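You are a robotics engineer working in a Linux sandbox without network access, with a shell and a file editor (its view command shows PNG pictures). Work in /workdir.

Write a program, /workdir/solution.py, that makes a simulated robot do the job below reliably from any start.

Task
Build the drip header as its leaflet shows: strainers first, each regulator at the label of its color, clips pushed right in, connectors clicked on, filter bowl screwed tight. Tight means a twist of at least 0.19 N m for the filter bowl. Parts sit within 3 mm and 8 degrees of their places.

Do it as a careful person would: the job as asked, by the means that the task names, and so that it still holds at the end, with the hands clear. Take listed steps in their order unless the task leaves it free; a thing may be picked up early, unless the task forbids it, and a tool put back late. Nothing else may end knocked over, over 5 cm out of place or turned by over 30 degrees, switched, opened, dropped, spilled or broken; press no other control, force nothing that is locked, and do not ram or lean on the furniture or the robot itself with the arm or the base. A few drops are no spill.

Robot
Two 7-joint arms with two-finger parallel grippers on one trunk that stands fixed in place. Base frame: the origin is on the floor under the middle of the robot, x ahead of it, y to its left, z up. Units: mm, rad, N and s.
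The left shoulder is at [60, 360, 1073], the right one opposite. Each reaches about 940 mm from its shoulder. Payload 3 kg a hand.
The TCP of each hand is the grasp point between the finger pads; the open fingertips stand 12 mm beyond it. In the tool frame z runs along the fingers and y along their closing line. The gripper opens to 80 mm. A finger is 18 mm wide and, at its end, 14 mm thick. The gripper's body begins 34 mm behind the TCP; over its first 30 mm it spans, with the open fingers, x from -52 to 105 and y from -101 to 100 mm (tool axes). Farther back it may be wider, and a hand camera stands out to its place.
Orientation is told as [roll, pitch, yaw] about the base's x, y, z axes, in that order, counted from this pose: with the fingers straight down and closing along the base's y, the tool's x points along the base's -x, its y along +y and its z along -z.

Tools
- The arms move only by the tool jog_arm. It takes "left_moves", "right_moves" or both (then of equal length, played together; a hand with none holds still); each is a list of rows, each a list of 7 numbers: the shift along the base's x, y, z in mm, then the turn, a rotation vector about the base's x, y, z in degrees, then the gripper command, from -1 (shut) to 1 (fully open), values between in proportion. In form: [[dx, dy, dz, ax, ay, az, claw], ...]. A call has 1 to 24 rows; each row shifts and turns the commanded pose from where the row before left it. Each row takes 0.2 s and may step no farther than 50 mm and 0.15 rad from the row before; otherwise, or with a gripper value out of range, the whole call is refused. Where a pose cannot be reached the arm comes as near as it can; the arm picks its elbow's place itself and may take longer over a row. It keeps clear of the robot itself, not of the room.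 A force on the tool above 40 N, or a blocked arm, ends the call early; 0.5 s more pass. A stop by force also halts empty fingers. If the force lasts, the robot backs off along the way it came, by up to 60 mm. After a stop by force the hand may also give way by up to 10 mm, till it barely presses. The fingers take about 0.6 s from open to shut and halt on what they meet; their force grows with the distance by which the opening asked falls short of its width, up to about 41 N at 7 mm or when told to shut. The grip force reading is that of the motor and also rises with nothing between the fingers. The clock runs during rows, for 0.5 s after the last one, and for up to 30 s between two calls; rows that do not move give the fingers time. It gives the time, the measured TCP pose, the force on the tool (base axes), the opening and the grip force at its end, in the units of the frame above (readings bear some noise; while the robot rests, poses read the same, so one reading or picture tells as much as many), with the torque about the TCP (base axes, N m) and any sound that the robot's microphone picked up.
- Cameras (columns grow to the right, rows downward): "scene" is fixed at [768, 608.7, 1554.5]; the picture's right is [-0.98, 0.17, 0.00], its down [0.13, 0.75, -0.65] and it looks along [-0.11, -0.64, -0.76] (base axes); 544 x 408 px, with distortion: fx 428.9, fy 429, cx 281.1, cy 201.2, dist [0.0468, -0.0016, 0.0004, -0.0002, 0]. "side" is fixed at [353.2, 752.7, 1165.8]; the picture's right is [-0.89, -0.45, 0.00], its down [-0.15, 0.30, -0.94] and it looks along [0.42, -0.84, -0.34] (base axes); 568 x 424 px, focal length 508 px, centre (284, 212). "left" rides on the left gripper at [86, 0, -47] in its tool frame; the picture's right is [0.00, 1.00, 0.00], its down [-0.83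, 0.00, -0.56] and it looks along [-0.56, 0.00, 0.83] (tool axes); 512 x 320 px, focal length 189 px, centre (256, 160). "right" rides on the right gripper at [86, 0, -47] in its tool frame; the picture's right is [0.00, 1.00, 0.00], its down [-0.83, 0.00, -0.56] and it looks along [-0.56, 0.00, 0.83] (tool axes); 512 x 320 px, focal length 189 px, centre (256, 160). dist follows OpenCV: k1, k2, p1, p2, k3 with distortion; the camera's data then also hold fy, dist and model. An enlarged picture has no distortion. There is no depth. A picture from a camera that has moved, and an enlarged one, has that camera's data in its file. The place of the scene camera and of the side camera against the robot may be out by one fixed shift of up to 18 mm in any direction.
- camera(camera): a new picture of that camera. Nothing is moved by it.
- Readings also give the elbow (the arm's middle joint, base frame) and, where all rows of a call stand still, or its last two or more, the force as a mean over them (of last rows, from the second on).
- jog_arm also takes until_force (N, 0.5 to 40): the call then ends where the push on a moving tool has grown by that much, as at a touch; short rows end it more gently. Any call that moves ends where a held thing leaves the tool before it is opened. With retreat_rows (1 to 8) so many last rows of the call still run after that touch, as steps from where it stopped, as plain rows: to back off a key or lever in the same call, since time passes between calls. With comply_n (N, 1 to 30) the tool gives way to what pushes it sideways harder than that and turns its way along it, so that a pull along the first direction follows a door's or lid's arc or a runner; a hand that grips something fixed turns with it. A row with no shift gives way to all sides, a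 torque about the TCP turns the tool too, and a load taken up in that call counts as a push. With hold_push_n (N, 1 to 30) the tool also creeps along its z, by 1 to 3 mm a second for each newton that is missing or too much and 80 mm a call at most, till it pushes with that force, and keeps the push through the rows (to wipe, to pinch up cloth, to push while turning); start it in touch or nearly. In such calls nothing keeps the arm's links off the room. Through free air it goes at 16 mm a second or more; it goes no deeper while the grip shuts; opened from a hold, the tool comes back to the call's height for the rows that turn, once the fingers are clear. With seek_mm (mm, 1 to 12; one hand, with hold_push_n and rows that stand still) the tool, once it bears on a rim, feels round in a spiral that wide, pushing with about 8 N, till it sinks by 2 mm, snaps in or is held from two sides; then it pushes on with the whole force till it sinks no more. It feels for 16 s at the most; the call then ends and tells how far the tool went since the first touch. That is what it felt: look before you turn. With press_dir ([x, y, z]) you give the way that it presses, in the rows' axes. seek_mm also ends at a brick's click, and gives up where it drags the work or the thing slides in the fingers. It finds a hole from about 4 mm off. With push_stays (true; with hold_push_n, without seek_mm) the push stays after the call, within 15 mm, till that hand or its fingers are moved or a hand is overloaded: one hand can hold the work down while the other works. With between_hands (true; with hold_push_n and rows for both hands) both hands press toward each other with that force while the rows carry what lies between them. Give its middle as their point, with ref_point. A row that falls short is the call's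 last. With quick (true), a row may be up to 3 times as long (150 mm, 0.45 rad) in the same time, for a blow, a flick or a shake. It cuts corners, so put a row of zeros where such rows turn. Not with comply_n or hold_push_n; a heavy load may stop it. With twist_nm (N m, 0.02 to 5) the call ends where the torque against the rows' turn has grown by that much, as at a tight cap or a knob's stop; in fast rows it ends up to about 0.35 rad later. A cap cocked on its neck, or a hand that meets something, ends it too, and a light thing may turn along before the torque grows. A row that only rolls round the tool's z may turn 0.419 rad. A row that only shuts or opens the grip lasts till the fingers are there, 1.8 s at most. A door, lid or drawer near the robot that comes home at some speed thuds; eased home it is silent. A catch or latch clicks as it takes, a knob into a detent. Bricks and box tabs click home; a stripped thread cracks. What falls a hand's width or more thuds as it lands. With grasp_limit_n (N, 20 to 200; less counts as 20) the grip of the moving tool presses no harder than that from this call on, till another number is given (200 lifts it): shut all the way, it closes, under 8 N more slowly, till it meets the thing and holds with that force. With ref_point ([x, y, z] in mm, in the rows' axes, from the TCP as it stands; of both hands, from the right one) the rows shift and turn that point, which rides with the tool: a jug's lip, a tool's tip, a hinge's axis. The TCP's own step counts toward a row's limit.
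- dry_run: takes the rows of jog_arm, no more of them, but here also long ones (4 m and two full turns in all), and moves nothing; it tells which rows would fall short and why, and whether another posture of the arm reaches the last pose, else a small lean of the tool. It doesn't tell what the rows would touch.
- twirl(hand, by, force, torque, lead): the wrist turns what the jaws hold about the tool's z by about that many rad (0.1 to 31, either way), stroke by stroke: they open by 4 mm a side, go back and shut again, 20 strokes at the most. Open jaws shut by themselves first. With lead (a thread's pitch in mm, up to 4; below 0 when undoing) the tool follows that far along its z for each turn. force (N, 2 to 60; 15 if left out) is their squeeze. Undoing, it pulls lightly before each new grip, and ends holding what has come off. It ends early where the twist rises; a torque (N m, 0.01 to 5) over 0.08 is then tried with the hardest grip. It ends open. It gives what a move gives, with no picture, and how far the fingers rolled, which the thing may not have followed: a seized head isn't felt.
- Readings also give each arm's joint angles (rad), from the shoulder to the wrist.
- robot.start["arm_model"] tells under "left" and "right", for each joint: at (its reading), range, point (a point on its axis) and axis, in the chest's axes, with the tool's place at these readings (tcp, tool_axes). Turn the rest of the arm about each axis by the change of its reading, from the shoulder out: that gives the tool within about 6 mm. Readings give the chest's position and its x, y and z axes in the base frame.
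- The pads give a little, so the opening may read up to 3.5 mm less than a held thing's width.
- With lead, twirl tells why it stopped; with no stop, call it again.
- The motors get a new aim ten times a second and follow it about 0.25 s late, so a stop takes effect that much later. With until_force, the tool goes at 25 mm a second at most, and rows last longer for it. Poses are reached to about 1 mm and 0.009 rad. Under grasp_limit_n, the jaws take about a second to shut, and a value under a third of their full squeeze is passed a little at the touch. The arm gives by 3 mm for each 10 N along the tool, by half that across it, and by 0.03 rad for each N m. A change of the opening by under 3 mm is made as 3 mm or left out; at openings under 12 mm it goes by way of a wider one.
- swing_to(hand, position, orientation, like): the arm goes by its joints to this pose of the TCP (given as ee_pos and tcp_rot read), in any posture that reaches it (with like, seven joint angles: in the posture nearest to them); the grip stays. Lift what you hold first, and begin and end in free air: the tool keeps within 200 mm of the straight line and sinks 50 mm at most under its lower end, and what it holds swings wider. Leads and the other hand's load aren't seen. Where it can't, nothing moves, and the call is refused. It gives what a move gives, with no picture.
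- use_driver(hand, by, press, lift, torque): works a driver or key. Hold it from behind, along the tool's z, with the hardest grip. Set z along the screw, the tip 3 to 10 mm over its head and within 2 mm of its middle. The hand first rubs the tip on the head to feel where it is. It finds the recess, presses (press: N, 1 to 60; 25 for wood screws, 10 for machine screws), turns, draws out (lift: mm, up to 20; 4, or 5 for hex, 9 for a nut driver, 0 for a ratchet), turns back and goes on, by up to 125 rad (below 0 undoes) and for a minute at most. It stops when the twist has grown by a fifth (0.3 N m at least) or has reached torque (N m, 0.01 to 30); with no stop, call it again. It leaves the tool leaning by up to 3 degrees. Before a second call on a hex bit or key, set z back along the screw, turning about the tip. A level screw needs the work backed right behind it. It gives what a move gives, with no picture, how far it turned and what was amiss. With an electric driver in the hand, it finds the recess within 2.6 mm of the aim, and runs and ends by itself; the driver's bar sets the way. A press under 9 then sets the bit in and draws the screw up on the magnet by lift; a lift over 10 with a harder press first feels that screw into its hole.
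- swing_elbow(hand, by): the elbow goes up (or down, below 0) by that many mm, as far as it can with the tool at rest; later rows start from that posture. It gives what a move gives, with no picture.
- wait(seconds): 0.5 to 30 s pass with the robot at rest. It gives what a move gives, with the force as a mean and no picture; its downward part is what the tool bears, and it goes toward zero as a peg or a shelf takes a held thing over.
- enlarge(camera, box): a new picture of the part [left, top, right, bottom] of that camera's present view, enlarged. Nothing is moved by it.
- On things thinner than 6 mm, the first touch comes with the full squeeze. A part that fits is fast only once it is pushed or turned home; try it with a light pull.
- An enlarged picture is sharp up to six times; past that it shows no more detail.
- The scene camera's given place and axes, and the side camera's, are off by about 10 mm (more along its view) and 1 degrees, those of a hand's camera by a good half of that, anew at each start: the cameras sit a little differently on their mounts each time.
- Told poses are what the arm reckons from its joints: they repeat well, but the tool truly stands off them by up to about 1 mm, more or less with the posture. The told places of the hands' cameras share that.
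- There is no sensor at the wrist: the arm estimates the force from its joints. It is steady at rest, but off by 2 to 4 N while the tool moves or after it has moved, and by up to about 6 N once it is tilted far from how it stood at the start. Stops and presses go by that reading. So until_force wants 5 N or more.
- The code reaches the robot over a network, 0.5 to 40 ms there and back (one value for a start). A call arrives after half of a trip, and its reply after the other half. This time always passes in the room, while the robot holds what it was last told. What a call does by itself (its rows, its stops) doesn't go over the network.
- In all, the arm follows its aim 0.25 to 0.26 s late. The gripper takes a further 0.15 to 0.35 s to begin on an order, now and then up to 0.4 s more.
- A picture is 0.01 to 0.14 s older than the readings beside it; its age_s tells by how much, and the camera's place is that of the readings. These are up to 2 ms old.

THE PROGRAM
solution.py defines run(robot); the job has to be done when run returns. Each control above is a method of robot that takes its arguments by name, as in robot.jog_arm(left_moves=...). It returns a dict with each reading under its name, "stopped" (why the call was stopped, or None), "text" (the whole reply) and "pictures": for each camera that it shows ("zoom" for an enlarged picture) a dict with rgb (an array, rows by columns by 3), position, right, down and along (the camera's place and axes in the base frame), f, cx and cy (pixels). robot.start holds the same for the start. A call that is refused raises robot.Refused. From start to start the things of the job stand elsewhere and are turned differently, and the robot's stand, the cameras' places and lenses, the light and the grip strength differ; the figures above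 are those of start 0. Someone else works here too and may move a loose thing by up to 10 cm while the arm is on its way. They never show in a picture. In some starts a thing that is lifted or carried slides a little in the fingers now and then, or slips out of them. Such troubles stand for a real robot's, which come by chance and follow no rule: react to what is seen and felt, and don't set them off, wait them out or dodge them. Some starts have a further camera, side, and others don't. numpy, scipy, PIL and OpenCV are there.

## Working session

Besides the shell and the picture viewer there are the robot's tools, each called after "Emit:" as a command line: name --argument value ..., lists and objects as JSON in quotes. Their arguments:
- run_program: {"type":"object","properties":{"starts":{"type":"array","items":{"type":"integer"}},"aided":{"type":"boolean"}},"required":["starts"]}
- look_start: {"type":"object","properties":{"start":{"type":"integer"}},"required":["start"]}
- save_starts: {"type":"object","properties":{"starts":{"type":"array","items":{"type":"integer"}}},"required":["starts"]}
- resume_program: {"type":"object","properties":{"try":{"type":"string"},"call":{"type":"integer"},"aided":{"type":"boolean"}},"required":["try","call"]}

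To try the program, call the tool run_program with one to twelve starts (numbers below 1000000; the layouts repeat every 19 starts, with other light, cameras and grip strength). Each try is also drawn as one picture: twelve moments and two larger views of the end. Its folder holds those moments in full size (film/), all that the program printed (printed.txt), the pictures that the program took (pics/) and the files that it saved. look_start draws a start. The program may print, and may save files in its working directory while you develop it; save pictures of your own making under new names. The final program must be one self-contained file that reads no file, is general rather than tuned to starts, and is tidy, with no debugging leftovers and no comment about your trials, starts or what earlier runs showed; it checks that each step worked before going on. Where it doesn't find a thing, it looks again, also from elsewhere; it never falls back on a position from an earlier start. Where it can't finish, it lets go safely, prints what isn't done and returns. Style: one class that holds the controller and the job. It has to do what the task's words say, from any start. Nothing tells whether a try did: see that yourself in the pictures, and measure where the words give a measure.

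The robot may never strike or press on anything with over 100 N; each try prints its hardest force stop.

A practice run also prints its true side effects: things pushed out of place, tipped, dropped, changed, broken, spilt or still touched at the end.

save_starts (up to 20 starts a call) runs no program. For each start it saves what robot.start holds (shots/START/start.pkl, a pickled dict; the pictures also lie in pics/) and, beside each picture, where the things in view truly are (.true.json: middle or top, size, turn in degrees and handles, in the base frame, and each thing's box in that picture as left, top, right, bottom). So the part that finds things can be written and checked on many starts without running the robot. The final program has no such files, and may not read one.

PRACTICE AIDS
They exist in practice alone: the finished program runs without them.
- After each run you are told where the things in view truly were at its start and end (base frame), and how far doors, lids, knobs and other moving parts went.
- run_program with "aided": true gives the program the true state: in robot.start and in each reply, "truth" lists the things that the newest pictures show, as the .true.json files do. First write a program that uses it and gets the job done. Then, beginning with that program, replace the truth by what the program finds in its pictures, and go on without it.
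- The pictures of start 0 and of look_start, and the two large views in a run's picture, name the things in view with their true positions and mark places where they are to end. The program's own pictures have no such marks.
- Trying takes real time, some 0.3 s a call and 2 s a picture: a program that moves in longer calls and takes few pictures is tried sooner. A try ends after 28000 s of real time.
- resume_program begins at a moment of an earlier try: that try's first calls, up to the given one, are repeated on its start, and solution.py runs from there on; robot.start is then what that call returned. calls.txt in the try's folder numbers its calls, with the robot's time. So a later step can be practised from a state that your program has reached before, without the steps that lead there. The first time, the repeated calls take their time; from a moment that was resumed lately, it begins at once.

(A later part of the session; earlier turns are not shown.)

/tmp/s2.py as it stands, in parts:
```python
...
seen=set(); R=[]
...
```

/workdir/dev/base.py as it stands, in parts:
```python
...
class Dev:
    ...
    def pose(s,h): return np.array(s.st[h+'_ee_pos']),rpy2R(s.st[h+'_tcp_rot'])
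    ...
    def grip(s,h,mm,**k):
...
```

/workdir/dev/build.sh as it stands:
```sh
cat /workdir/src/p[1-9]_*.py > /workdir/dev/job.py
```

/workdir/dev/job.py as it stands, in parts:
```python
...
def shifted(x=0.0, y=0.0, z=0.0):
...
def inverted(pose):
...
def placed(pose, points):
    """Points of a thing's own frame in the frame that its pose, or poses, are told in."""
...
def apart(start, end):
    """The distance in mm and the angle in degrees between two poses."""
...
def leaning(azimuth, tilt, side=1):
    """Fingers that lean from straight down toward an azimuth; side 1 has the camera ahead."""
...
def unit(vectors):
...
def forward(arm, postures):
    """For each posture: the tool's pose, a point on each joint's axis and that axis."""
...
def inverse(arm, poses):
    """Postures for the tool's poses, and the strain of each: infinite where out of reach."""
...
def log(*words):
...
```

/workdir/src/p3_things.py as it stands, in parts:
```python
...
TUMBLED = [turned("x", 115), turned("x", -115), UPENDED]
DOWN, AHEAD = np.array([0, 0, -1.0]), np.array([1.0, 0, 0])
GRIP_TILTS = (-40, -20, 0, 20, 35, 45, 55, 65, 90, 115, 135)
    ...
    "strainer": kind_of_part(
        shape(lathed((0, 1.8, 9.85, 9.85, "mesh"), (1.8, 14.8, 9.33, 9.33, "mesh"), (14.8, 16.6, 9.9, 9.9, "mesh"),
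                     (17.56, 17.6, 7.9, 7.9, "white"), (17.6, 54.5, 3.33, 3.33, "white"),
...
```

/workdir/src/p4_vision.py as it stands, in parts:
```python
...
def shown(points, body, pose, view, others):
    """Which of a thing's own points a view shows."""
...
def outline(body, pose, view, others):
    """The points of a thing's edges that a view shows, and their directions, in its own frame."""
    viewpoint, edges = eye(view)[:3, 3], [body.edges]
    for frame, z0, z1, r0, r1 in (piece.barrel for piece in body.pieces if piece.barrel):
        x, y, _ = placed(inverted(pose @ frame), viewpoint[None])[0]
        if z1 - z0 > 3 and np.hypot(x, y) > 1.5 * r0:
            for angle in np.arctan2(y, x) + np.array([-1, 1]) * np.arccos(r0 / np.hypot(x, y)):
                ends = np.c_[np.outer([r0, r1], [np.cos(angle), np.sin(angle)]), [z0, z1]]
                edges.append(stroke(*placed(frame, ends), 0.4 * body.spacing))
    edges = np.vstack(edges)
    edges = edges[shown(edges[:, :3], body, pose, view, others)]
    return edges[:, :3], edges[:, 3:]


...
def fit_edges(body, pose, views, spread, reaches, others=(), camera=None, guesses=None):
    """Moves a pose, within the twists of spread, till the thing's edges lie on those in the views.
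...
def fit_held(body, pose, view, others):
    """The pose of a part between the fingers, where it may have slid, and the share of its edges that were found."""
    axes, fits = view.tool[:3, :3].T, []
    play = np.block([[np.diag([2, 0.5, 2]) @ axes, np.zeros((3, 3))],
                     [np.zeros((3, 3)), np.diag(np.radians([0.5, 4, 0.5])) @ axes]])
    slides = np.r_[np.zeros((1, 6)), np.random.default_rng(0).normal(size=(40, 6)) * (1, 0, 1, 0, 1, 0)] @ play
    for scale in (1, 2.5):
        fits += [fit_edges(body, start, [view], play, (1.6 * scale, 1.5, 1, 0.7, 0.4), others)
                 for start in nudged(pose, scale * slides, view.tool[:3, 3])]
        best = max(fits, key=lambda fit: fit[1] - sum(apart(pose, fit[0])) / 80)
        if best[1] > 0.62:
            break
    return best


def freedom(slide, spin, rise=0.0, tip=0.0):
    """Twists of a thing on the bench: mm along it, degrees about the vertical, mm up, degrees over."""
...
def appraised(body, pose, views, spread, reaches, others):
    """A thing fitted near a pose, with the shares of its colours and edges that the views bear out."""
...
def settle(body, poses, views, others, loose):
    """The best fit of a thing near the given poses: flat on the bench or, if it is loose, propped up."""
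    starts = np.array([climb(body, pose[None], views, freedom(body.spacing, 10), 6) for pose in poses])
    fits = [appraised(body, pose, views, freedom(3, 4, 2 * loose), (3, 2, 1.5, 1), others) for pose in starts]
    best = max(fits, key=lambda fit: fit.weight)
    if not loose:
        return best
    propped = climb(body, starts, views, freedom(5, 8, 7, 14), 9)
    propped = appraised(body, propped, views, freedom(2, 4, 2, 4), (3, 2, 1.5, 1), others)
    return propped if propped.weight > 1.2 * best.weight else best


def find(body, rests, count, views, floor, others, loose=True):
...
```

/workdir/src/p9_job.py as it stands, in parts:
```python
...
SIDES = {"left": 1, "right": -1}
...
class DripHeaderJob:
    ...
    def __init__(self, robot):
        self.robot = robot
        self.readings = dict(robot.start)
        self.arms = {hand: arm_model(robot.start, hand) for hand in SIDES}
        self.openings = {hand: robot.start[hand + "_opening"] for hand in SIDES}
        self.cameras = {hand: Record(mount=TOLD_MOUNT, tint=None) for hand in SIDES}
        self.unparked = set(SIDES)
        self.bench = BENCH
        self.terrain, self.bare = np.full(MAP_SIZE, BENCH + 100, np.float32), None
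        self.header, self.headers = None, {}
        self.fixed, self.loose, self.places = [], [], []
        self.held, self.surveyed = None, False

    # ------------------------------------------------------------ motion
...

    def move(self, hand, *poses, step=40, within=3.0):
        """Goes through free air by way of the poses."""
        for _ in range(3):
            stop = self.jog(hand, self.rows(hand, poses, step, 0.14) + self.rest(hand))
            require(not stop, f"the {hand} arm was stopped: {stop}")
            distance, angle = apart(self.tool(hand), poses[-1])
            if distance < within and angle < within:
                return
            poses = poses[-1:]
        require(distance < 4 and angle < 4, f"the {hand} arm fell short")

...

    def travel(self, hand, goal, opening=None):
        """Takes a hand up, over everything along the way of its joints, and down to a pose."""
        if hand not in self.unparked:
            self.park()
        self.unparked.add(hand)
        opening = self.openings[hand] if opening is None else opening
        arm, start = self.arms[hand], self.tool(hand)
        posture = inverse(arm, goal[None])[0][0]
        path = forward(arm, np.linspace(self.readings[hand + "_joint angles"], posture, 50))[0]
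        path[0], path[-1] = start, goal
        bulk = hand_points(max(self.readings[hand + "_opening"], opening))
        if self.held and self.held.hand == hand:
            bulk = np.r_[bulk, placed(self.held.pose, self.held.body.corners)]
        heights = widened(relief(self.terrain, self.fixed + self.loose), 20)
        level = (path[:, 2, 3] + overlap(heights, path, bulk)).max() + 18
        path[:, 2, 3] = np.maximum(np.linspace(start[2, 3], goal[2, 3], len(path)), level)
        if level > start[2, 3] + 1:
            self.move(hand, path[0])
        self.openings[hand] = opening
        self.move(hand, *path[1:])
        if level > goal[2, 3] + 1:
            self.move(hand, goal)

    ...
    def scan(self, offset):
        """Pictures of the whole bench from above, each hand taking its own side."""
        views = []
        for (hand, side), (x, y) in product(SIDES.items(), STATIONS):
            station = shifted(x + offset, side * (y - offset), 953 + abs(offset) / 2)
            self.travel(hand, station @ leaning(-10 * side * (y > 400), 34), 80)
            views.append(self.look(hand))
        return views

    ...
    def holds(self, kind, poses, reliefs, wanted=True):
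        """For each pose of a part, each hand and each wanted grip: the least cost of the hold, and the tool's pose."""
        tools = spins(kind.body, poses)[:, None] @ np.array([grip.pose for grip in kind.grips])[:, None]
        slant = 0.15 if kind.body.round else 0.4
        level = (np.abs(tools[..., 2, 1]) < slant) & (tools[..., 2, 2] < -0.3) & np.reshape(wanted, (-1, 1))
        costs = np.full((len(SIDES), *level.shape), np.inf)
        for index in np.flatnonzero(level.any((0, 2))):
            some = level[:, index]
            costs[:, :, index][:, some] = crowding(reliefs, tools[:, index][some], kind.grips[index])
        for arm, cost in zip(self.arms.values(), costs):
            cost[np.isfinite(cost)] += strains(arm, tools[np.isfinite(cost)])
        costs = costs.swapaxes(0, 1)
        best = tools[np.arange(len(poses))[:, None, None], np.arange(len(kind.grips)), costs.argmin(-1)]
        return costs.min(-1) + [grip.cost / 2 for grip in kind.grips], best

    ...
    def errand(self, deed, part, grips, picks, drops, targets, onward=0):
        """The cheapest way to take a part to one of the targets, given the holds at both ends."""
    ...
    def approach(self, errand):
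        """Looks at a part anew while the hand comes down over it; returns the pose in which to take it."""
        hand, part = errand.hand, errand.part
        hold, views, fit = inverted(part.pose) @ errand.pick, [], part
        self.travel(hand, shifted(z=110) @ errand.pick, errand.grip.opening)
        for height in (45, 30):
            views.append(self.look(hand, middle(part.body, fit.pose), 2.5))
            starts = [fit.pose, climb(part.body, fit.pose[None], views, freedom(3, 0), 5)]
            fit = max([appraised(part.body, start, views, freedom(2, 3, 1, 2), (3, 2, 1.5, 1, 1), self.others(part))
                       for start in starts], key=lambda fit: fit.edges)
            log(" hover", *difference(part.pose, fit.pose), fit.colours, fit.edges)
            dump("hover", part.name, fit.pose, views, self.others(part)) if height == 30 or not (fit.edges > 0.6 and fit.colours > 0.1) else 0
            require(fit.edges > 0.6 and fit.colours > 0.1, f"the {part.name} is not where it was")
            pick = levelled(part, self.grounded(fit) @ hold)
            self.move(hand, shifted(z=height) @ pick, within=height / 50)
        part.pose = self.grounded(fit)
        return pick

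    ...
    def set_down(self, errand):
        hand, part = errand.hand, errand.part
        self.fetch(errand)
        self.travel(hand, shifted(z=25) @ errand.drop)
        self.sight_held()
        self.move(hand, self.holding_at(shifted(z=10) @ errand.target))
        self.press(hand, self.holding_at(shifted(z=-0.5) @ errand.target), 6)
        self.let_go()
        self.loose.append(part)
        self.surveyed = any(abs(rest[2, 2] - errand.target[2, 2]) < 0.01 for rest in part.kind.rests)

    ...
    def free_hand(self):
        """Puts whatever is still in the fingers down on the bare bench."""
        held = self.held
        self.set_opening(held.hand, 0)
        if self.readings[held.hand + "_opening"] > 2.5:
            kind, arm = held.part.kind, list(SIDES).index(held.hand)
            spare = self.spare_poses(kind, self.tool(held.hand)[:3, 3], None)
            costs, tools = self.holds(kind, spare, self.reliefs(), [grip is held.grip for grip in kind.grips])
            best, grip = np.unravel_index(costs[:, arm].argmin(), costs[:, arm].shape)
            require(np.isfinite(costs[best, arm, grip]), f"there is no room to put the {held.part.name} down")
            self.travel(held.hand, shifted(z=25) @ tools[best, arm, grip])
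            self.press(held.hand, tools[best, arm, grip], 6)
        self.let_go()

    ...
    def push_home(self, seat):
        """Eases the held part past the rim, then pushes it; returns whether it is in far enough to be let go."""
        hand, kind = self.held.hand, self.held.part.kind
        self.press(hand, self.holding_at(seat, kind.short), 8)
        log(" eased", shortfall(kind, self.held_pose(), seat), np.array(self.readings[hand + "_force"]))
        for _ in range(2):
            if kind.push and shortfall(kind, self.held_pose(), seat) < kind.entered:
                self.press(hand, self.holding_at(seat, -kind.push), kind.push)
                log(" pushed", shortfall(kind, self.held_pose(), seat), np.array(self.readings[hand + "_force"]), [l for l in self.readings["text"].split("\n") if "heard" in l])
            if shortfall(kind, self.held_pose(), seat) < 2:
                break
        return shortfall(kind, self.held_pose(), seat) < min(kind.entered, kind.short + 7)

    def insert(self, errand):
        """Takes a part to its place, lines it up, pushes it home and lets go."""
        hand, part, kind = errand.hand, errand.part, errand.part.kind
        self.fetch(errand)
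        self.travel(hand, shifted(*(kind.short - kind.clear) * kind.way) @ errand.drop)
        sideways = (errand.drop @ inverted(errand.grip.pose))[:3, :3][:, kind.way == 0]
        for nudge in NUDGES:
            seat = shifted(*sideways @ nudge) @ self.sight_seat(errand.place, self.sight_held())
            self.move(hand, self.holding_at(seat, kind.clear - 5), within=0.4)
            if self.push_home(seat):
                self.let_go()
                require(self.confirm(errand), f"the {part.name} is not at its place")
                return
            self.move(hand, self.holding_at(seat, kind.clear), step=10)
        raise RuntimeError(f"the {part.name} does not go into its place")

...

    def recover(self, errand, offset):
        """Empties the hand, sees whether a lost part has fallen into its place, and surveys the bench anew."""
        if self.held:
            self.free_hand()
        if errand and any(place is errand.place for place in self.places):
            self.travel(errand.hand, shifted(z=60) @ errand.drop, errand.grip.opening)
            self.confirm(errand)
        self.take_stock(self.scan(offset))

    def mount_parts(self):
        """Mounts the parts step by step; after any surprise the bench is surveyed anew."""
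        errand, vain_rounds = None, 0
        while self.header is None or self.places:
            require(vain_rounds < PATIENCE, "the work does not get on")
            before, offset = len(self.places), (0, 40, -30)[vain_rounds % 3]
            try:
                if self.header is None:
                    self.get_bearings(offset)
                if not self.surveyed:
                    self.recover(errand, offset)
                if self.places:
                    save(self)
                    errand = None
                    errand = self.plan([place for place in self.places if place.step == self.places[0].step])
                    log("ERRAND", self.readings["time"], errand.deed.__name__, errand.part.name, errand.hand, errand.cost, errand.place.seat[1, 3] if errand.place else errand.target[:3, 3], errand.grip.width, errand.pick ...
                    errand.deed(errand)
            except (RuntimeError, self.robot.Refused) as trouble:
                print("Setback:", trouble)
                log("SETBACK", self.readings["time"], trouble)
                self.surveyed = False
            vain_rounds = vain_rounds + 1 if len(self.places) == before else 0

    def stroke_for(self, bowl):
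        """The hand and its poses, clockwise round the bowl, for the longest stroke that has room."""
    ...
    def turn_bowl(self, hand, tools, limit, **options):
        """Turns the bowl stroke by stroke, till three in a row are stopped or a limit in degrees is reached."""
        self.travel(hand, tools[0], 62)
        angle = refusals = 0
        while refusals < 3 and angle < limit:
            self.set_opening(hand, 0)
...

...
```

View /tmp/a.png

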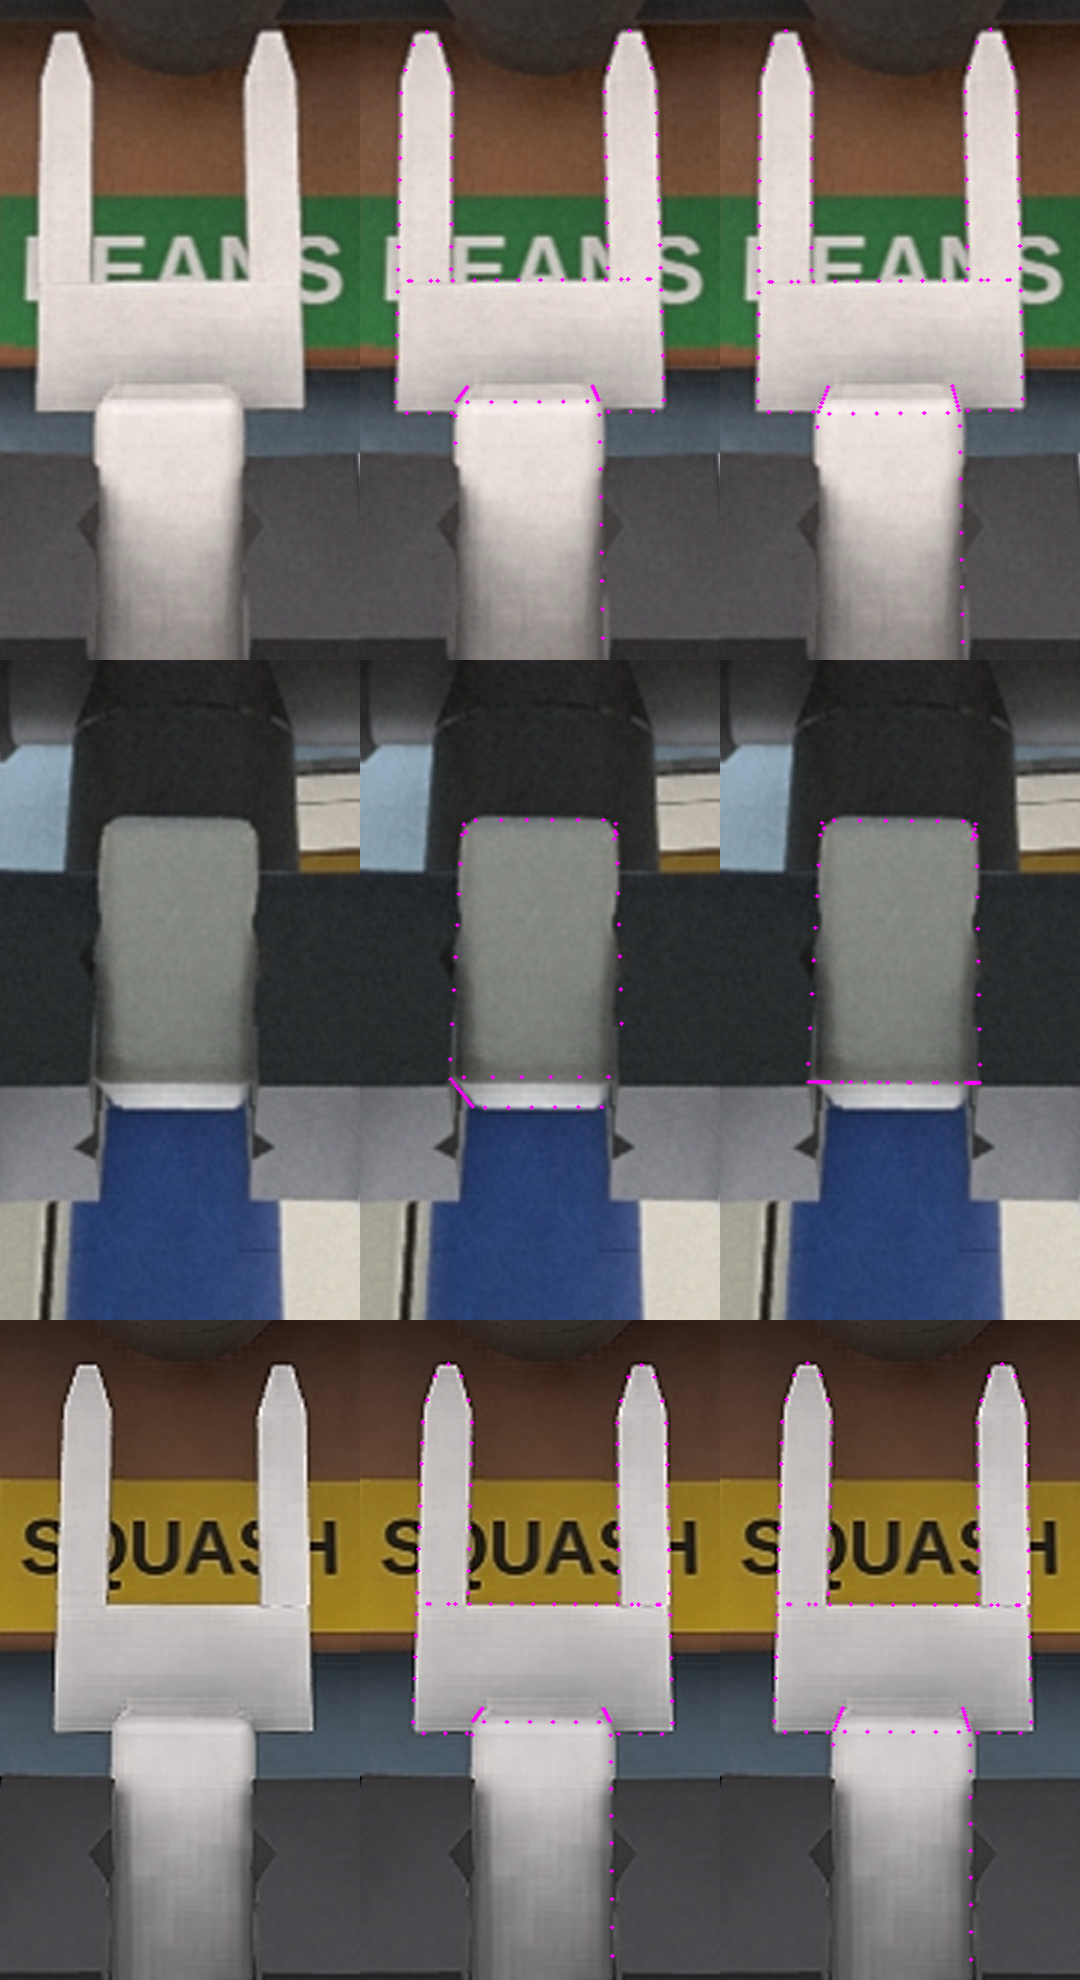

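```bash
cd /workdir && python3 - <<'EOF'
import re
p='src/p4_vision.py'; s=open(p).read()
s=s.replace('''    edges = np.vstack(edges)
    edges = edges[shown(edges[:, :3], body, pose, view, others)]
''','''    edges = np.vstack(edges)
    end_on = np.abs((unit(placed(inverted(pose), viewpoint[None]) - edges[:, :3]) * edges[:, 3:]).sum(1)) > 0.92
    edges = edges[shown(edges[:, :3], body, pose, view, others) & ~end_on]
''')
open(p,'w').write(s)
EOF
sh dev/build.sh; dev/py /tmp/t.py clip 022,028,029 | cut -c1-175 | awk '{print}' | sed 's/  */ /g'
```

```text
022_start20 027 n=0 tilt 20 look 0.97 | [ 0.1 1. -0.1] -0.1 0.93 | [ 0.1 1. -0.1] -0.5 0.94 | [ 0.1 1. -0. ] -0.3 0.94
022_start20 030 n=0 tilt 0 look 0.82 | [ 0.4 -0.4 -0.5] -0.6 0.83 | [ 0.4 -0.4 -0.7] -1.4 0.81 | [ 0.4 -0.5 -0.6] -1.1 0.84
022_start20 032 n=0 tilt 45 look 0.98 | [-0. 0.4 -0.5] -0.0 0.85 | [-0. 0.4 -0.5] 0.1 0.85 | [-0. 0.4 -0.5] 0.0 0.86
022_start20 035 n=0 tilt 20 look 0.97 | [-0.5 -0.1 -0.3] -0.3 0.85 | [-0.5 -0.1 -0.3] -0.5 0.86 | [-0.5 -0.1 -0.2] -0.6 0.87
022_start20 037 n=0 tilt 45 look 0.98 | [ 0.4 -0.1 0. ] 0.2 0.92 | [ 0.4 -0.1 -0. ] 0.5 0.92 | [ 0.4 -0.1 0. ] 0.4 0.93
022_start20 041 n=0 tilt 20 look 0.97 | [0.3 0.5 0.2] 0.4 0.87 | [0.5 0.5 0.1] 2.2 0.87 | [ 0.4 0.5 -0. ] 2.0 0.94
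022_start24 028 n=0 tilt 20 look 0.97 | [-0.1 -0.9 -0.3] -0.3 0.81 | [-0.1 -0.9 -0.3] -0.9 0.85 | [-0.1 -0.9 -0.3] -0.9 0.86
022_start24 031 n=0 tilt 0 look 0.83 | [-0.3 0.6 -0.1] -0.4 0.81 | [-0.4 0.6 -0.2] -0.8 0.82 | [-0.4 0.6 -0.2] -0.8 0.83
022_start24 033 n=0 tilt 45 look 0.98 | [ 0.1 -1. 0.3] 0.3 0.77 | [ 0.3 -1. 0. ] 1.4 0.79 | [ 0.2 -1. 0.1] 1.2 0.80
022_start24 036 n=0 tilt 20 look 0.60 | [-0.3 -0. 0.3] -0.4 0.79 | [0. 0.1 0.5] -1.5 0.83 | [0. 0.1 0.5] -1.5 0.83
022_start24 038 n=0 tilt 45 look 0.98 | [-0.2 0.6 -0.2] 0.4 0.89 | [-0.1 0.6 -0.4] 1.2 0.90 | [-0.2 0.6 -0.4] 1.2 0.92
022_start24 042 n=0 tilt 35 look 1.00 | [-0.1 0.5 0.2] -0.1 0.91 | [-0.1 0.5 0.2] -0.4 0.90 | [-0.1 0.5 0.2] -0.3 0.93
022_start28 026 n=0 tilt 20 look 0.97 | [-0.1 0.4 0.5] -0.1 0.81 | [-0. 0.4 0.5] -0.1 0.82 | [-0. 0.4 0.5] -0.2 0.83
022_start28 029 n=0 tilt 20 look 0.97 | [-0. 0.1 0.1] -0.1 0.84 | [-0. 0.1 0.1] -0.3 0.83 | [-0. 0.1 0.1] -0.2 0.85
022_start28 032 n=0 tilt 20 look 0.97 | [0. 0.4 0. ] -0.1 0.81 | [0.1 0.4 0. ] -0.4 0.77 | [0. 0.4 0.1] -0.2 0.83
022_start28 035 n=0 tilt 40 look 1.00 | [ 0.4 -0.4 0.2] -0.0 0.74 | [ 0.5 -0.1 -0. ] -0.2 0.72 | [ 0.5 -0.1 0. ] -0.2 0.76
022_start28 037 n=0 tilt 35 look 1.00 | [-0.3 0.1 0. ] 0.1 0.91 | [-0.3 0.1 -0. ] 0.4 0.92 | [-0.3 0.1 0. ] 0.3 0.92
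022_start31 033 n=0 tilt 20 look 0.97 | [0.2 0.4 1.1] -0.1 0.89 | [0.4 0.3 1.3] -0.2 0.82 | [0.2 0.4 1.1] 0.0 0.84
022_start31 036 n=0 tilt 20 look 0.58 | [-0.1 -0.4 1.5] -0.2 0.86 | [-2.8 -0.3 1.9] -0.7 0.72 | [-0.1 -0.4 1.7] -0.8 0.86
022_start31 039 n=0 tilt 0 look 0.82 | [ 0.2 -0.1 0.8] -0.0 0.91 | [ 0.2 -0.1 0.9] -0.1 0.90 | [ 0.2 -0.1 0.9] -0.1 0.90
022_start31 041 n=0 tilt 45 look 0.98 | [0.8 0.5 1.2] 0.5 0.76 | [1. 0.5 1. ] 2.6 0.86 | [1. 0.5 1. ] 2.5 0.88
022_start31 044 n=0 tilt 20 look 0.97 | [ 0.1 0.3 -0.7] -0.1 0.79 | [ 0.1 0.8 -1.2] -0.6 0.84 | [ 0.1 0.9 -1.4] -0.7 0.89
022_start31 046 n=0 tilt 45 look 0.98 | [-0.3 -0.1 -1. ] -0.1 0.91 | [-0.3 -0.1 -1.1] -0.1 0.91 | [-0.3 -0.1 -1.1] -0.2 0.93
022_start53 027 n=0 tilt 35 look 1.00 | [ 0.2 -0.4 -1.5] -0.4 0.80 | [ 0.1 -0.4 -1.7] -1.8 0.83 | [ 0.1 -0.4 -1.6] -1.7 0.87
022_start53 030 n=0 tilt 35 look 1.00 | [-0.1 -0.1 -0.2] -0.1 0.90 | [-0.1 -0.1 -0.2] -0.3 0.89 | [-0.1 -0.1 -0.2] -0.3 0.90
022_start53 033 n=0 tilt 0 look 0.83 | [ 0.9 0.9 -0.1] -0.3 0.70 | [1.1 0.9 0.2] -1.6 0.76 | [1.2 0.9 0.2] -1.7 0.79
022_start53 035 n=0 tilt 35 look 1.00 | [ 0.1 0. -0.5] -0.0 0.92 | [ 0.1 -0. -0.6] 0.1 0.92 | [ 0.1 0. -0.5] -0.0 0.92
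022_start53 038 n=0 tilt 35 look 1.00 | [-0.1 0.3 -0.2] -0.1 0.81 | [-0.1 0.5 -0.7] -0.2 0.84 | [-0.1 0.4 -0.6] -0.2 0.84
022_start53 040 n=0 tilt 35 look 1.00 | [ 0.2 -0.4 -0.4] 0.1 0.91 | [ 0.2 -0.4 -0.5] 0.2 0.91 | [ 0.2 -0.4 -0.5] 0.1 0.92
028_start29 033 n=0 tilt 35 look 1.00 | [ 0. -0.1 0.6] 0.1 0.90 | [ 0.1 -0.1 0.7] 0.1 0.90 | [ 0. -0.1 0.6] 0.0 0.90
028_start29 036 n=0 tilt 35 look 1.00 | [-0.2 0.8 -2.1] -0.4 0.85 | [-0.4 0.8 -2.3] -2.4 0.93 | [-0.4 0.8 -2.4] -2.5 0.94
028_start29 039 n=0 tilt 35 look 1.00 | [ 0.2 0.1 -0.3] -0.1 0.78 | [ 0.2 0.1 -0.7] 0.3 0.80 | [ 0.2 0.1 -0.7] 0.3 0.80
028_start29 042 n=0 tilt 0 look 0.83 | [ 0.3 -0.5 0.4] -0.3 0.77 | [ 0.4 -0.5 0.4] -0.5 0.74 | [ 0.4 -0.5 0.4] -0.3 0.76
028_start29 044 n=0 tilt 35 look 1.00 | [-0.2 -0.2 -2.4] -0.3 0.87 | [-0.4 -0.2 -2.5] -2.7 0.92 | [-0.4 -0.2 -2.5] -2.8 0.93
028_start39 027 n=0 tilt 20 look 0.97 | [0.1 0.1 0.4] -0.2 0.73 | [0.1 0.1 0.5] -0.4 0.72 | [0.1 0. 0.4] -0.5 0.75
028_start39 030 n=0 tilt 0 look 0.82 | [ 0.1 -0.2 0.3] -0.6 0.83 | [ 0.1 -0.2 0.2] -1.2 0.82 | [-0. -0.2 0.2] -1.2 0.84
028_start39 032 n=0 tilt 35 look 1.00 | [ 0.1 0.1 -0.3] -0.1 0.75 | [ 0.1 0.1 -0.6] 0.2 0.80 | [ 0.1 0.1 -0.6] 0.2 0.80
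028_start39 035 n=0 tilt 20 look 0.97 | [-0.3 0.1 -0.6] 0.1 0.79 | [-0.3 0.2 -0.5] -1.7 0.82 | [-0.3 0.4 -0.8] -1.6 0.88
028_start39 037 n=0 tilt 35 look 1.00 | [ 0.1 0.2 -0.6] -0.2 0.85 | [ 0.1 0.2 -0.7] -0.6 0.85 | [ 0.1 0.2 -0.6] -0.4 0.87
028_start39 041 n=0 tilt 20 look 0.97 | [-0.1 -0.3 0.5] -0.0 0.82 | [-0. -0.3 0.5] -0.1 0.82 | [-0.1 -0.2 0.6] -0.4 0.86
028_start43 026 n=0 tilt 35 look 1.00 | [-0.3 -0.2 0.3] -0.1 0.92 | [-0.4 -0.2 0.5] -0.6 0.93 | [-0.4 -0.2 0.5] -0.6 0.94
028_start43 029 n=0 tilt 20 look 0.97 | [-0.1 0.4 0.7] -0.1 0.84 | [-0.1 0.4 0.8] -0.1 0.85 | [-0.1 0.4 0.8] -0.0 0.90
028_start43 032 n=0 tilt 0 look 0.83 | [0.5 0.2 0. ] -0.3 0.85 | [0.6 0.1 0.1] -0.6 0.83 | [0.6 0.2 0.1] -0.6 0.86
028_start43 034 n=0 tilt 35 look 1.00 | [-0.5 0. -2.9] -0.2 0.77 | [-0.8 0.1 -3.4] -4.4 0.85 | [-0.8 0. -3.3] -4.4 0.87
028_start43 038 n=0 tilt 35 look 1.00 | [ 0.4 0.2 -0.1] -0.0 0.88 | [ 0.4 0.2 -0.1] -0.1 0.90 | [ 0.4 0.2 -0.1] -0.1 0.89
028_start45 040 n=0 tilt 35 look 1.00 | [ 0.1 -0.2 -0. ] -0.1 0.94 | [ 0.1 -0.2 -0. ] -0.2 0.94 | [ 0.1 -0.2 -0. ] -0.2 0.94
028_start45 043 n=0 tilt 45 look 0.98 | [ 0.3 0.1 -0.3] 0.1 0.89 | [ 0.4 0.1 -0.4] 0.3 0.87 | [ 0.4 0.1 -0.4] 0.4 0.91
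028_start45 046 n=0 tilt 45 look 0.98 | [ 0.4 -0.8 -0. ] 0.1 0.90 | [ 0.4 -0.8 -0. ] 0.2 0.91 | [ 0.4 -0.8 0. ] 0.2 0.91
028_start45 049 n=0 tilt 20 look 0.97 | [ 0.2 -0.1 0.5] -0.1 0.85 | [ 0.2 -0.1 0.6] -0.2 0.85 | [ 0.2 -0.1 0.5] -0.2 0.88
028_start52 037 n=0 tilt 35 look 1.00 | [ 0.2 -0.2 -0.4] 0.1 0.82 | [ 0.2 -0.2 -0.5] 0.4 0.81 | [-0.1 -0.2 -0.4] -0.7 0.93
028_start52 040 n=0 tilt 35 look 1.00 | [-0. -0.2 -1.7] -0.6 0.81 | [-0.2 -0.2 -1.7] -2.1 0.85 | [-0.4 -0.2 -2. ] -0.0 0.87
028_start52 043 n=0 tilt 0 look 0.82 | [-0.1 0. -0.4] -0.5 0.84 | [-0.2 0. -0.5] -0.8 0.83 | [-0.1 0. -0.4] -0.8 0.86
028_start52 045 n=0 tilt 35 look 1.00 | [ 0.7 0.7 -0.1] -0.1 0.86 | [ 0.7 0.7 -0.1] -1.0 0.85 | [ 0.7 0.7 -0.1] 0.9 0.86
028_start52 048 n=0 tilt 20 look 0.97 | [0.5 0.4 0.1] 0.0 0.81 | [0.6 0.5 0. ] 0.1 0.81 | [ 0.6 0.6 -0. ] 0.0 0.82
028_start52 050 n=0 tilt 35 look 1.00 | [ 0.2 -0.4 0.2] -0.0 0.88 | [ 0.2 -0.4 0.2] -0.0 0.88 | [ 0.2 -0.4 0.3] -0.1 0.89
028_start72 026 n=0 tilt 35 look 1.00 | [0.4 0.5 0.4] -0.2 0.85 | [0.3 0.5 0.6] -0.6 0.87 | [0.3 0.5 0.5] -0.6 0.87
028_start72 029 n=0 tilt 35 look 1.00 | [-0. -0.2 0. ] 0.0 0.79 | [-0. -0.2 -0.1] 0.2 0.80 | [-0. -0.2 0. ] 0.0 0.81
028_start72 033 n=0 tilt 20 look 0.97 | [-0.1 -0.3 -0.1] -0.1 0.79 | [-0. -0.3 0. ] -2.0 0.80 | [-0.2 -0.3 -0. ] -0.5 0.81
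028_start72 036 n=0 tilt 35 look 1.00 | [-0.6 0. -0.1] -0.5 0.89 | [-0.7 0. 0.1] -1.1 0.91 | [-0.7 0. 0. ] -1.1 0.91
028_start72 038 n=0 tilt 35 look 1.00 | [-0.3 -0.7 0. ] -0.1 0.78 | [-0.3 -0.7 0. ] -0.2 0.78 | [-0.5 -0.7 -0.3] -0.6 0.85
029_start21 026 n=1 tilt 45 look 0.98 | [-0.1 0.3 -0.2] 0.0 0.41 | [-0.1 0.1 -5.8] -4.8 0.83 | [ 0.1 0.1 -6.4] -0.8 0.82
029_start21 032 n=0 tilt 45 look 0.98 | [ 0.2 -0.2 0.3] 0.2 0.81 | [ 0.2 -0.2 0.3] 0.3 0.81 | [ 0.2 -0.2 0.2] 0.3 0.82
029_start21 035 n=0 tilt 35 look 1.00 | [ 0. -0.3 -0.1] 0.0 0.85 | [ 0. -0.3 -0.2] 0.1 0.85 | [ 0. -0.3 -0.1] -0.0 0.85
029_start21 038 n=0 tilt 0 look 0.83 | [ 1.4 -0.3 -1.5] -0.3 0.68 | [-1.2 -0.4 -4.3] -5.4 0.85 | [-1.2 -0.4 -4.3] -5.6 0.86
029_start21 040 n=0 tilt 35 look 1.00 | [ 0.1 -0.2 -2. ] -0.4 0.77 | [-0.1 -0.2 -2.3] -1.6 0.80 | [-0.1 -0.2 -2.3] -1.6 0.80
029_start22 026 n=0 tilt 20 look 0.97 | [ 0.1 0. -0.4] 0.1 0.90 | [ 0.2 0. -0.4] -0.7 0.83 | [ 0. 0. -0.5] 0.3 0.91
029_start22 029 n=0 tilt 35 look 1.00 | [ 0.3 -0.3 -0.4] 0.1 0.89 | [ 0.3 -0.3 -0.5] 0.3 0.87 | [ 0.3 -0.3 -0.5] 0.2 0.88
029_start22 032 n=0 tilt 35 look 1.00 | [ 0.2 0.1 -0.6] -0.1 0.91 | [ 0.1 0.1 -0.8] -0.2 0.90 | [ 0.1 0.1 -0.7] -0.3 0.91
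029_start22 035 n=0 tilt 35 look 1.00 | [ 0. 0.4 -0.8] -0.4 0.82 | [-0. 0.3 -0.5] -1.6 0.86 | [-0.1 0.3 -0.6] -1.5 0.87
029_start23 026 n=0 tilt 35 look 1.00 | [ 0.5 0.1 -0.4] -0.1 0.88 | [ 0.5 0.1 -0.4] -0.2 0.87 | [ 0.4 0.1 -0.6] -0.3 0.91
029_start23 031 n=0 tilt 0 look 0.83 | [-0.1 0.6 0.4] -0.0 0.45 | [-1.3 0.6 1. ] -1.1 0.60 | [-2.5 0.5 -2.6] 3.8 0.83
029_start23 034 n=0 tilt 0 look 0.83 | [0.3 0.3 0. ] 0.2 0.85 | [0.2 0.8 0.3] 0.7 0.86 | [0.3 0.6 0.1] 0.5 0.87
029_start23 036 n=0 tilt 45 look 0.98 | [ 0.1 -0.6 0.3] 0.1 0.89 | [ 0.1 -0.6 0.3] 0.4 0.87 | [ 0.1 -0.6 0.3] 0.4 0.89
029_start25 051 n=0 tilt 35 look 1.00 | [ 0.2 0.3 -0.4] -0.1 0.87 | [ 0.2 0.3 -0.4] -0.2 0.88 | [ 0.2 0.3 -0.4] -0.2 0.89
029_start25 054 n=9 tilt 45 look 0.98 | [-0.8 -0.2 -2.6] -0.2 0.73 | [-1. -0.2 -3.6] -3.6 0.88 | [-0.8 -0.1 -4.5] 0.6 0.91
029_start25 066 n=0 tilt 45 look 0.98 | [-0.3 0.5 -0.1] 0.2 0.78 | [-0.2 0.5 -0.4] 0.8 0.78 | [-0.3 0.5 -0.1] 0.3 0.83
029_start25 069 n=0 tilt 35 look 1.00 | [ 0.2 0.1 -0. ] 0.1 0.91 | [ 0.2 0.1 -0.1] 0.4 0.88 | [ 0.2 0.1 -0. ] 0.3 0.91
029_start25 072 n=0 tilt 35 look 1.00 | [-0.2 -0.3 -0.2] -0.3 0.72 | [ 0.1 -0.2 -0. ] -0.7 0.75 | [-0.1 -0.7 -1.2] -0.6 0.77
029_start25 074 n=0 tilt 35 look 1.00 | [ 0.3 0.5 -0.3] -0.1 0.89 | [ 0.3 0.5 -0.3] -0.1 0.91 | [ 0.3 0.5 -0.4] -0.1 0.91
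029_start30 026 n=0 tilt 35 look 1.00 | [-0.2 0.1 0. ] 0.0 0.88 | [-0.2 0.1 0. ] 0.1 0.88 | [-0.2 0.1 0.1] 0.1 0.91
029_start30 029 n=0 tilt 20 look 0.97 | [-0.3 -0.1 0.1] -0.1 0.87 | [-0.3 -0.1 0.1] -0.7 0.92 | [-0.3 -0.1 0.2] -0.6 0.94
029_start30 032 n=0 tilt 35 look 1.00 | [-0.4 0.2 -0.3] -0.2 0.76 | [-0.4 0.3 -0.4] -0.5 0.78 | [-0.3 0.3 -0.5] -0.4 0.79
029_start30 034 n=0 tilt 35 look 1.00 | [-0.2 0.1 -0.2] -0.3 0.86 | [-0.2 0.1 -0.1] -1.0 0.89 | [-0.3 0.1 -0.2] -1.1 0.90
029_start30 037 n=0 tilt 35 look 1.00 | [-0.9 0.4 -0.5] -0.2 0.77 | [-0.9 0.2 -0.9] -0.3 0.73 | [-0.7 0.5 -0.2] -0.4 0.76
029_start30 039 n=0 tilt 35 look 1.00 | [ 0.4 -0.2 -0.1] -0.3 0.86 | [ 0.4 -0.2 -0. ] -0.7 0.83 | [ 0.4 -0.2 -0.1] -0.7 0.85
029_start35 028 n=0 tilt 45 look 0.98 | [0. 0. 0.2] -0.0 0.92 | [0. 0. 0.2] -0.1 0.92 | [0. 0. 0.1] -0.2 0.92
029_start35 031 n=0 tilt 35 look 1.00 | [ 0.6 -0.5 0.5] 0.6 0.90 | [ 0.7 -0.5 0.5] 1.6 0.93 | [ 0.8 -0.5 0.4] 1.8 0.94
029_start35 034 n=0 tilt 35 look 1.00 | [-0. -0.2 -0.4] -0.0 0.85 | [-0. -0.2 -0.4] 0.0 0.87 | [-0. -0.2 -0.3] 0.0 0.86
029_start35 037 n=0 tilt 35 look 1.00 | [-0.3 -0.3 0.2] -0.1 0.81 | [-0.4 -0.3 0.3] -0.2 0.79 | [-0.3 -0.4 0. ] -0.2 0.80
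029_start35 039 n=0 tilt 35 look 1.00 | [ 0.1 -0.2 0.1] -0.1 0.91 | [ 0.1 -0.2 0.2] -0.4 0.91 | [ 0.1 -0.2 0.4] -0.6 0.92
029_start37 029 n=0 tilt 35 look 1.00 | [-0.4 0.3 0.2] 0.1 0.87 | [-0.5 0.3 0.3] -0.1 0.89 | [-0.4 0.3 0.4] -0.2 0.91
029_start37 032 n=9 tilt 45 look 0.98 | [ 0.1 1. -0.2] 0.1 0.85 | [ 0.1 1. -0.3] 0.3 0.87 | [ 0.1 1. -0.2] 0.2 0.87
029_start37 044 n=0 tilt 45 look 0.98 | [ 0. 0.7 -0.3] -0.1 0.90 | [ 0. 0.7 -0.2] -0.5 0.89 | [ 0. 0.7 -0.2] -0.4 0.90
029_start37 048 n=0 tilt 20 look 0.97 | [ 0.1 0.5 -0. ] -0.2 0.81 | [ 0.1 0.5 -0. ] -1.2 0.77 | [-0.1 0.5 -0.1] -0.4 0.81
029_start37 051 n=0 tilt 20 look 0.97 | [ 0.1 -0.4 0.7] -0.1 0.88 | [ 0.3 -0.4 0.9] -1.8 0.88 | [ 0.2 -0.4 0.9] -1.6 0.93
029_start50 032 n=0 tilt 20 look 0.97 | [ 0.3 -1.6 0.9] -0.1 0.83 | [ 0.4 -1.6 1.1] -0.6 0.80 | [ 0.4 -1.6 1.1] -0.2 0.85
029_start50 035 n=9 tilt 20 look 0.59 | [-0. 0.1 0.9] -0.1 0.76 | [-2.9 0.2 1.2] -0.4 0.74 | [ 0.4 0.1 -1.1] 1.6 0.88
029_start50 047 n=0 tilt 35 look 1.00 | [-0.1 0.4 -0.2] -0.1 0.84 | [-0.1 0.4 -0.2] -0.4 0.87 | [-0.1 0.4 -0.2] -0.3 0.87
029_start50 050 n=0 tilt 0 look 0.83 | [0.1 0.1 1.1] -0.2 0.78 | [0.4 0.1 1.3] -0.7 0.82 | [0.4 0.1 1.3] -0.8 0.85
029_start50 052 n=0 tilt 35 look 1.00 | [-0.2 -0.2 -0.9] -0.1 0.86 | [-0.3 -0.2 -1. ] -0.3 0.85 | [-0.3 -0.2 -1. ] -0.2 0.89
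029_start50 055 n=0 tilt 20 look 0.97 | [-0.1 -0. -1.4] -0.2 0.85 | [-0.1 0.2 -1.6] -0.5 0.86 | [-0.1 0.3 -1.7] -0.6 0.89
029_start50 057 n=0 tilt 35 look 1.00 | [ 0.1 -0.2 0.8] -0.1 0.81 | [ 0.2 -0.2 1.4] -1.2 0.85 | [ 0.2 -0.2 1.4] -1.0 0.87
```

```bash
cd /workdir && python3 - <<'EOF'
def sub(p,a,b,n=1):
    s=open(p).read(); assert s.count(a)==n,(a,s.count(a)); open(p,'w').write(s.replace(a,b))
V='src/p4_vision.py'; J='src/p9_job.py'; T='src/p3_things.py'
sub(V,'''    axes, fits = view.tool[:3, :3].T, []
''','''    axes = view.tool[:3, :3].T
''')
sub(V,'''    for scale in (1, 2.5):
        fits += [''','''    fits = [fit_edges(body, pose, [view], play, (2.5, 1.5, 1, 0.7, 0.7, 0.4), others)]
    for scale in (1, 2.5):
        fits += [''')
sub(V,'''fit[1] - sum(apart(pose, fit[0])) / 80)''','''fit[1] - sum(apart(pose, fit[0])) / 80 + 0.06 * (fit is fits[0]))''')
sub(V,'''    if not loose:
        return best
''','''    if not loose:
        return best
    if body.round and abs(best.pose[2, 2]) < 0.5:
        fits += [appraised(body, best.pose @ shifted(z=slide), views, freedom(3, 4, 2), (3, 2, 1.5, 1), others)
                 for slide in (-14, -7, 7, 14)]
        best = max(fits, key=lambda fit: fit.weight)
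''')
sub(T,'(1.8, 14.8, 9.33, 9.33, "mesh")','(1.8, 14.8, 9.33, 9.33, "steel")')
sub(J,'''    def travel(self, hand, goal, opening=None):
        """Takes a hand up, over everything along the way of its joints, and down to a pose."""
''','''    def travel(self, hand, pose, offset=(0, 0, 0), opening=None):
        """Takes a hand up, over everything along the way of its joints, and down to an offset from a pose."""
''')
sub(J,'''        arm, start = self.arms[hand], self.tool(hand)
        posture = inverse(arm, goal[None])[0][0]
        path = forward(arm, np.linspace(self.readings[hand + "_joint angles"], posture, 50))[0]
''','''        arm, start, goal = self.arms[hand], self.tool(hand), shifted(*offset) @ pose
        postures = np.linspace(self.readings[hand + "_joint angles"], inverse(arm, pose[None])[0][0], 50)
        path = shifted(*np.linspace(0, offset, 50).T) @ forward(arm, postures)[0]
''')
sub(J,'''leaning(-10 * side * (y > 400), 34), 80)''','''leaning(-10 * side * (y > 400), 34), opening=80)''')
sub(J,'''self.travel(hand, shifted(z=110) @ errand.pick, errand.grip.opening)''','''self.travel(hand, errand.pick, 110 * UP, errand.grip.opening)''')
sub(J,'''self.travel(hand, shifted(z=25) @ errand.drop)''','''self.travel(hand, errand.drop, 25 * UP)''')
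sub(J,'''self.travel(held.hand, shifted(z=25) @ tools[best, arm, grip])''','''self.travel(held.hand, tools[best, arm, grip], 25 * UP)''')
sub(J,'''self.travel(hand, shifted(*(kind.short - kind.clear) * kind.way) @ errand.drop)
        sideways = (errand.drop @ inverted(errand.grip.pose))[:3, :3][:, kind.way == 0]
''','''self.travel(hand, errand.drop, (kind.short - kind.clear) * kind.way)
        sideways = (errand.drop @ inverted(errand.grip.pose))[:3, [axis for axis in (0, 2, 1) if not kind.way[axis]]]
''')
sub(J,'''self.travel(errand.hand, shifted(z=60) @ errand.drop, errand.grip.opening)''','''self.travel(errand.hand, errand.drop, 60 * UP, errand.grip.opening)''')
sub(J,'''self.travel(hand, tools[0], 62)''','''self.travel(hand, tools[0], opening=62)''')
sub(J,'''min(kind.entered, kind.short + 7)''','''min(kind.entered, kind.short + 12)''')
sub(T,'''DOWN, AHEAD = np.array([0, 0, -1.0]), np.array([1.0, 0, 0])''','''UP, DOWN, AHEAD = np.array([0, 0, 1.0]), np.array([0, 0, -1.0]), np.array([1.0, 0, 0])''')
sub(J,'''        self.held, self.surveyed = None, False
''','''        self.held, self.surveyed, self.mishaps = None, False, []
''')
sub(J,'''        costs = costs.swapaxes(0, 1)
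        best =''','''        for hand, pose in self.mishaps:
            near = np.linalg.norm(tools[..., :3, 3] - pose[:3, 3], axis=-1) < 30
            costs[list(SIDES).index(hand)] += 4 * (near & ((tools[..., :3, :3] * pose[:3, :3]).sum((-2, -1)) > 2.75))
        costs = costs.swapaxes(0, 1)
        best =''')
sub(J,'''                log("SETBACK", self.readings["time"], trouble)
                self.surveyed = False
''','''                log("SETBACK", self.readings["time"], trouble)
                self.surveyed = False
                if errand:
                    self.remember_mishap(errand)
''')
sub(J,'''    def recover(self, errand, offset):''','''    def remember_mishap(self, errand):
        """Makes later plans shy of the hold, at the start or the end of an errand, at which that went wrong."""
        tool = self.tool(errand.hand)
        self.mishaps.append((errand.hand, min(errand.pick, errand.drop, key=lambda pose: apart(pose, tool)[0])))

    def recover(self, errand, offset):''')
sub(J,'''    def move(self, hand, *poses, step=40, within=3.0):
        """Goes through free air by way of the poses."""
''','''    def move(self, hand, *poses, step=40, within=3.0):
        """Goes through free air by way of the poses, more gently with a part in the fingers."""
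        step = min(step, 20) if self.held else step
''')
EOF
sh dev/build.sh; dev/py /tmp/s2.py | grep -o "^0[^ ]* [0-9/]* [0-9]*s\|strai[^|]*\|clip \[[^|]*0\.[0-4][0-9]* *$" | tr '\n' ' ' | sed 's/ 0\([0-9][0-9]_\)/\n0\1/g'
```

```text
022_start20/state0759.pkl 7/7 16s
022_start24/state0568.pkl 10/10 24s clip [666. -35. 751.] 1.00 0.78/0.43
022_start33/state0608.pkl 11/11 30s
022_start53/state0870.pkl 4/4 11s
028_start39/state0748.pkl 7/7 16s
028_start43/state0729.pkl 7/7 11s
028_start45/state0391.pkl 16/16 28s
028_start45/state1149.pkl 1/1 3s
028_start52/state0531.pkl 11/11 32s
028_start52/state0633.pkl 11/11 25s
028_start52/state0733.pkl 11/11 22s
028_start52/state0837.pkl 11/11 19s
028_start52/state1042.pkl 11/11 21s
028_start52/state1142.pkl 11/11 21s
028_start52/state1688.pkl 3/3 13s
028_start72/state0635.pkl 8/8 22s
029_start21/state0643.pkl 9/9 17s
029_start23/state0640.pkl 9/9 13s clip [ 882. -258.  753.] 0.04 0.50/0.36
029_start23/state0963.pkl 7/7 11s clip [ 880. -267.  761.] 0.07 0.41/0.41
029_start25/state0228.pkl 18/18 28s strai [671.  39. 751.] 0.00 0.82/0.59
029_start25/state1148.pkl 15/15 29s strai [671.  39. 751.] 0.00 0.85/0.59
029_start25/state1434.pkl 15/15 28s strai [623. -59. 752.] 0.00 0.79/0.50
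029_start25/state1711.pkl 11/11 26s
029_start25/state2044.pkl 9/9 16s
029_start37/state0570.pkl 10/10 15s
029_start50/state0802.pkl 9/9 16s 
```

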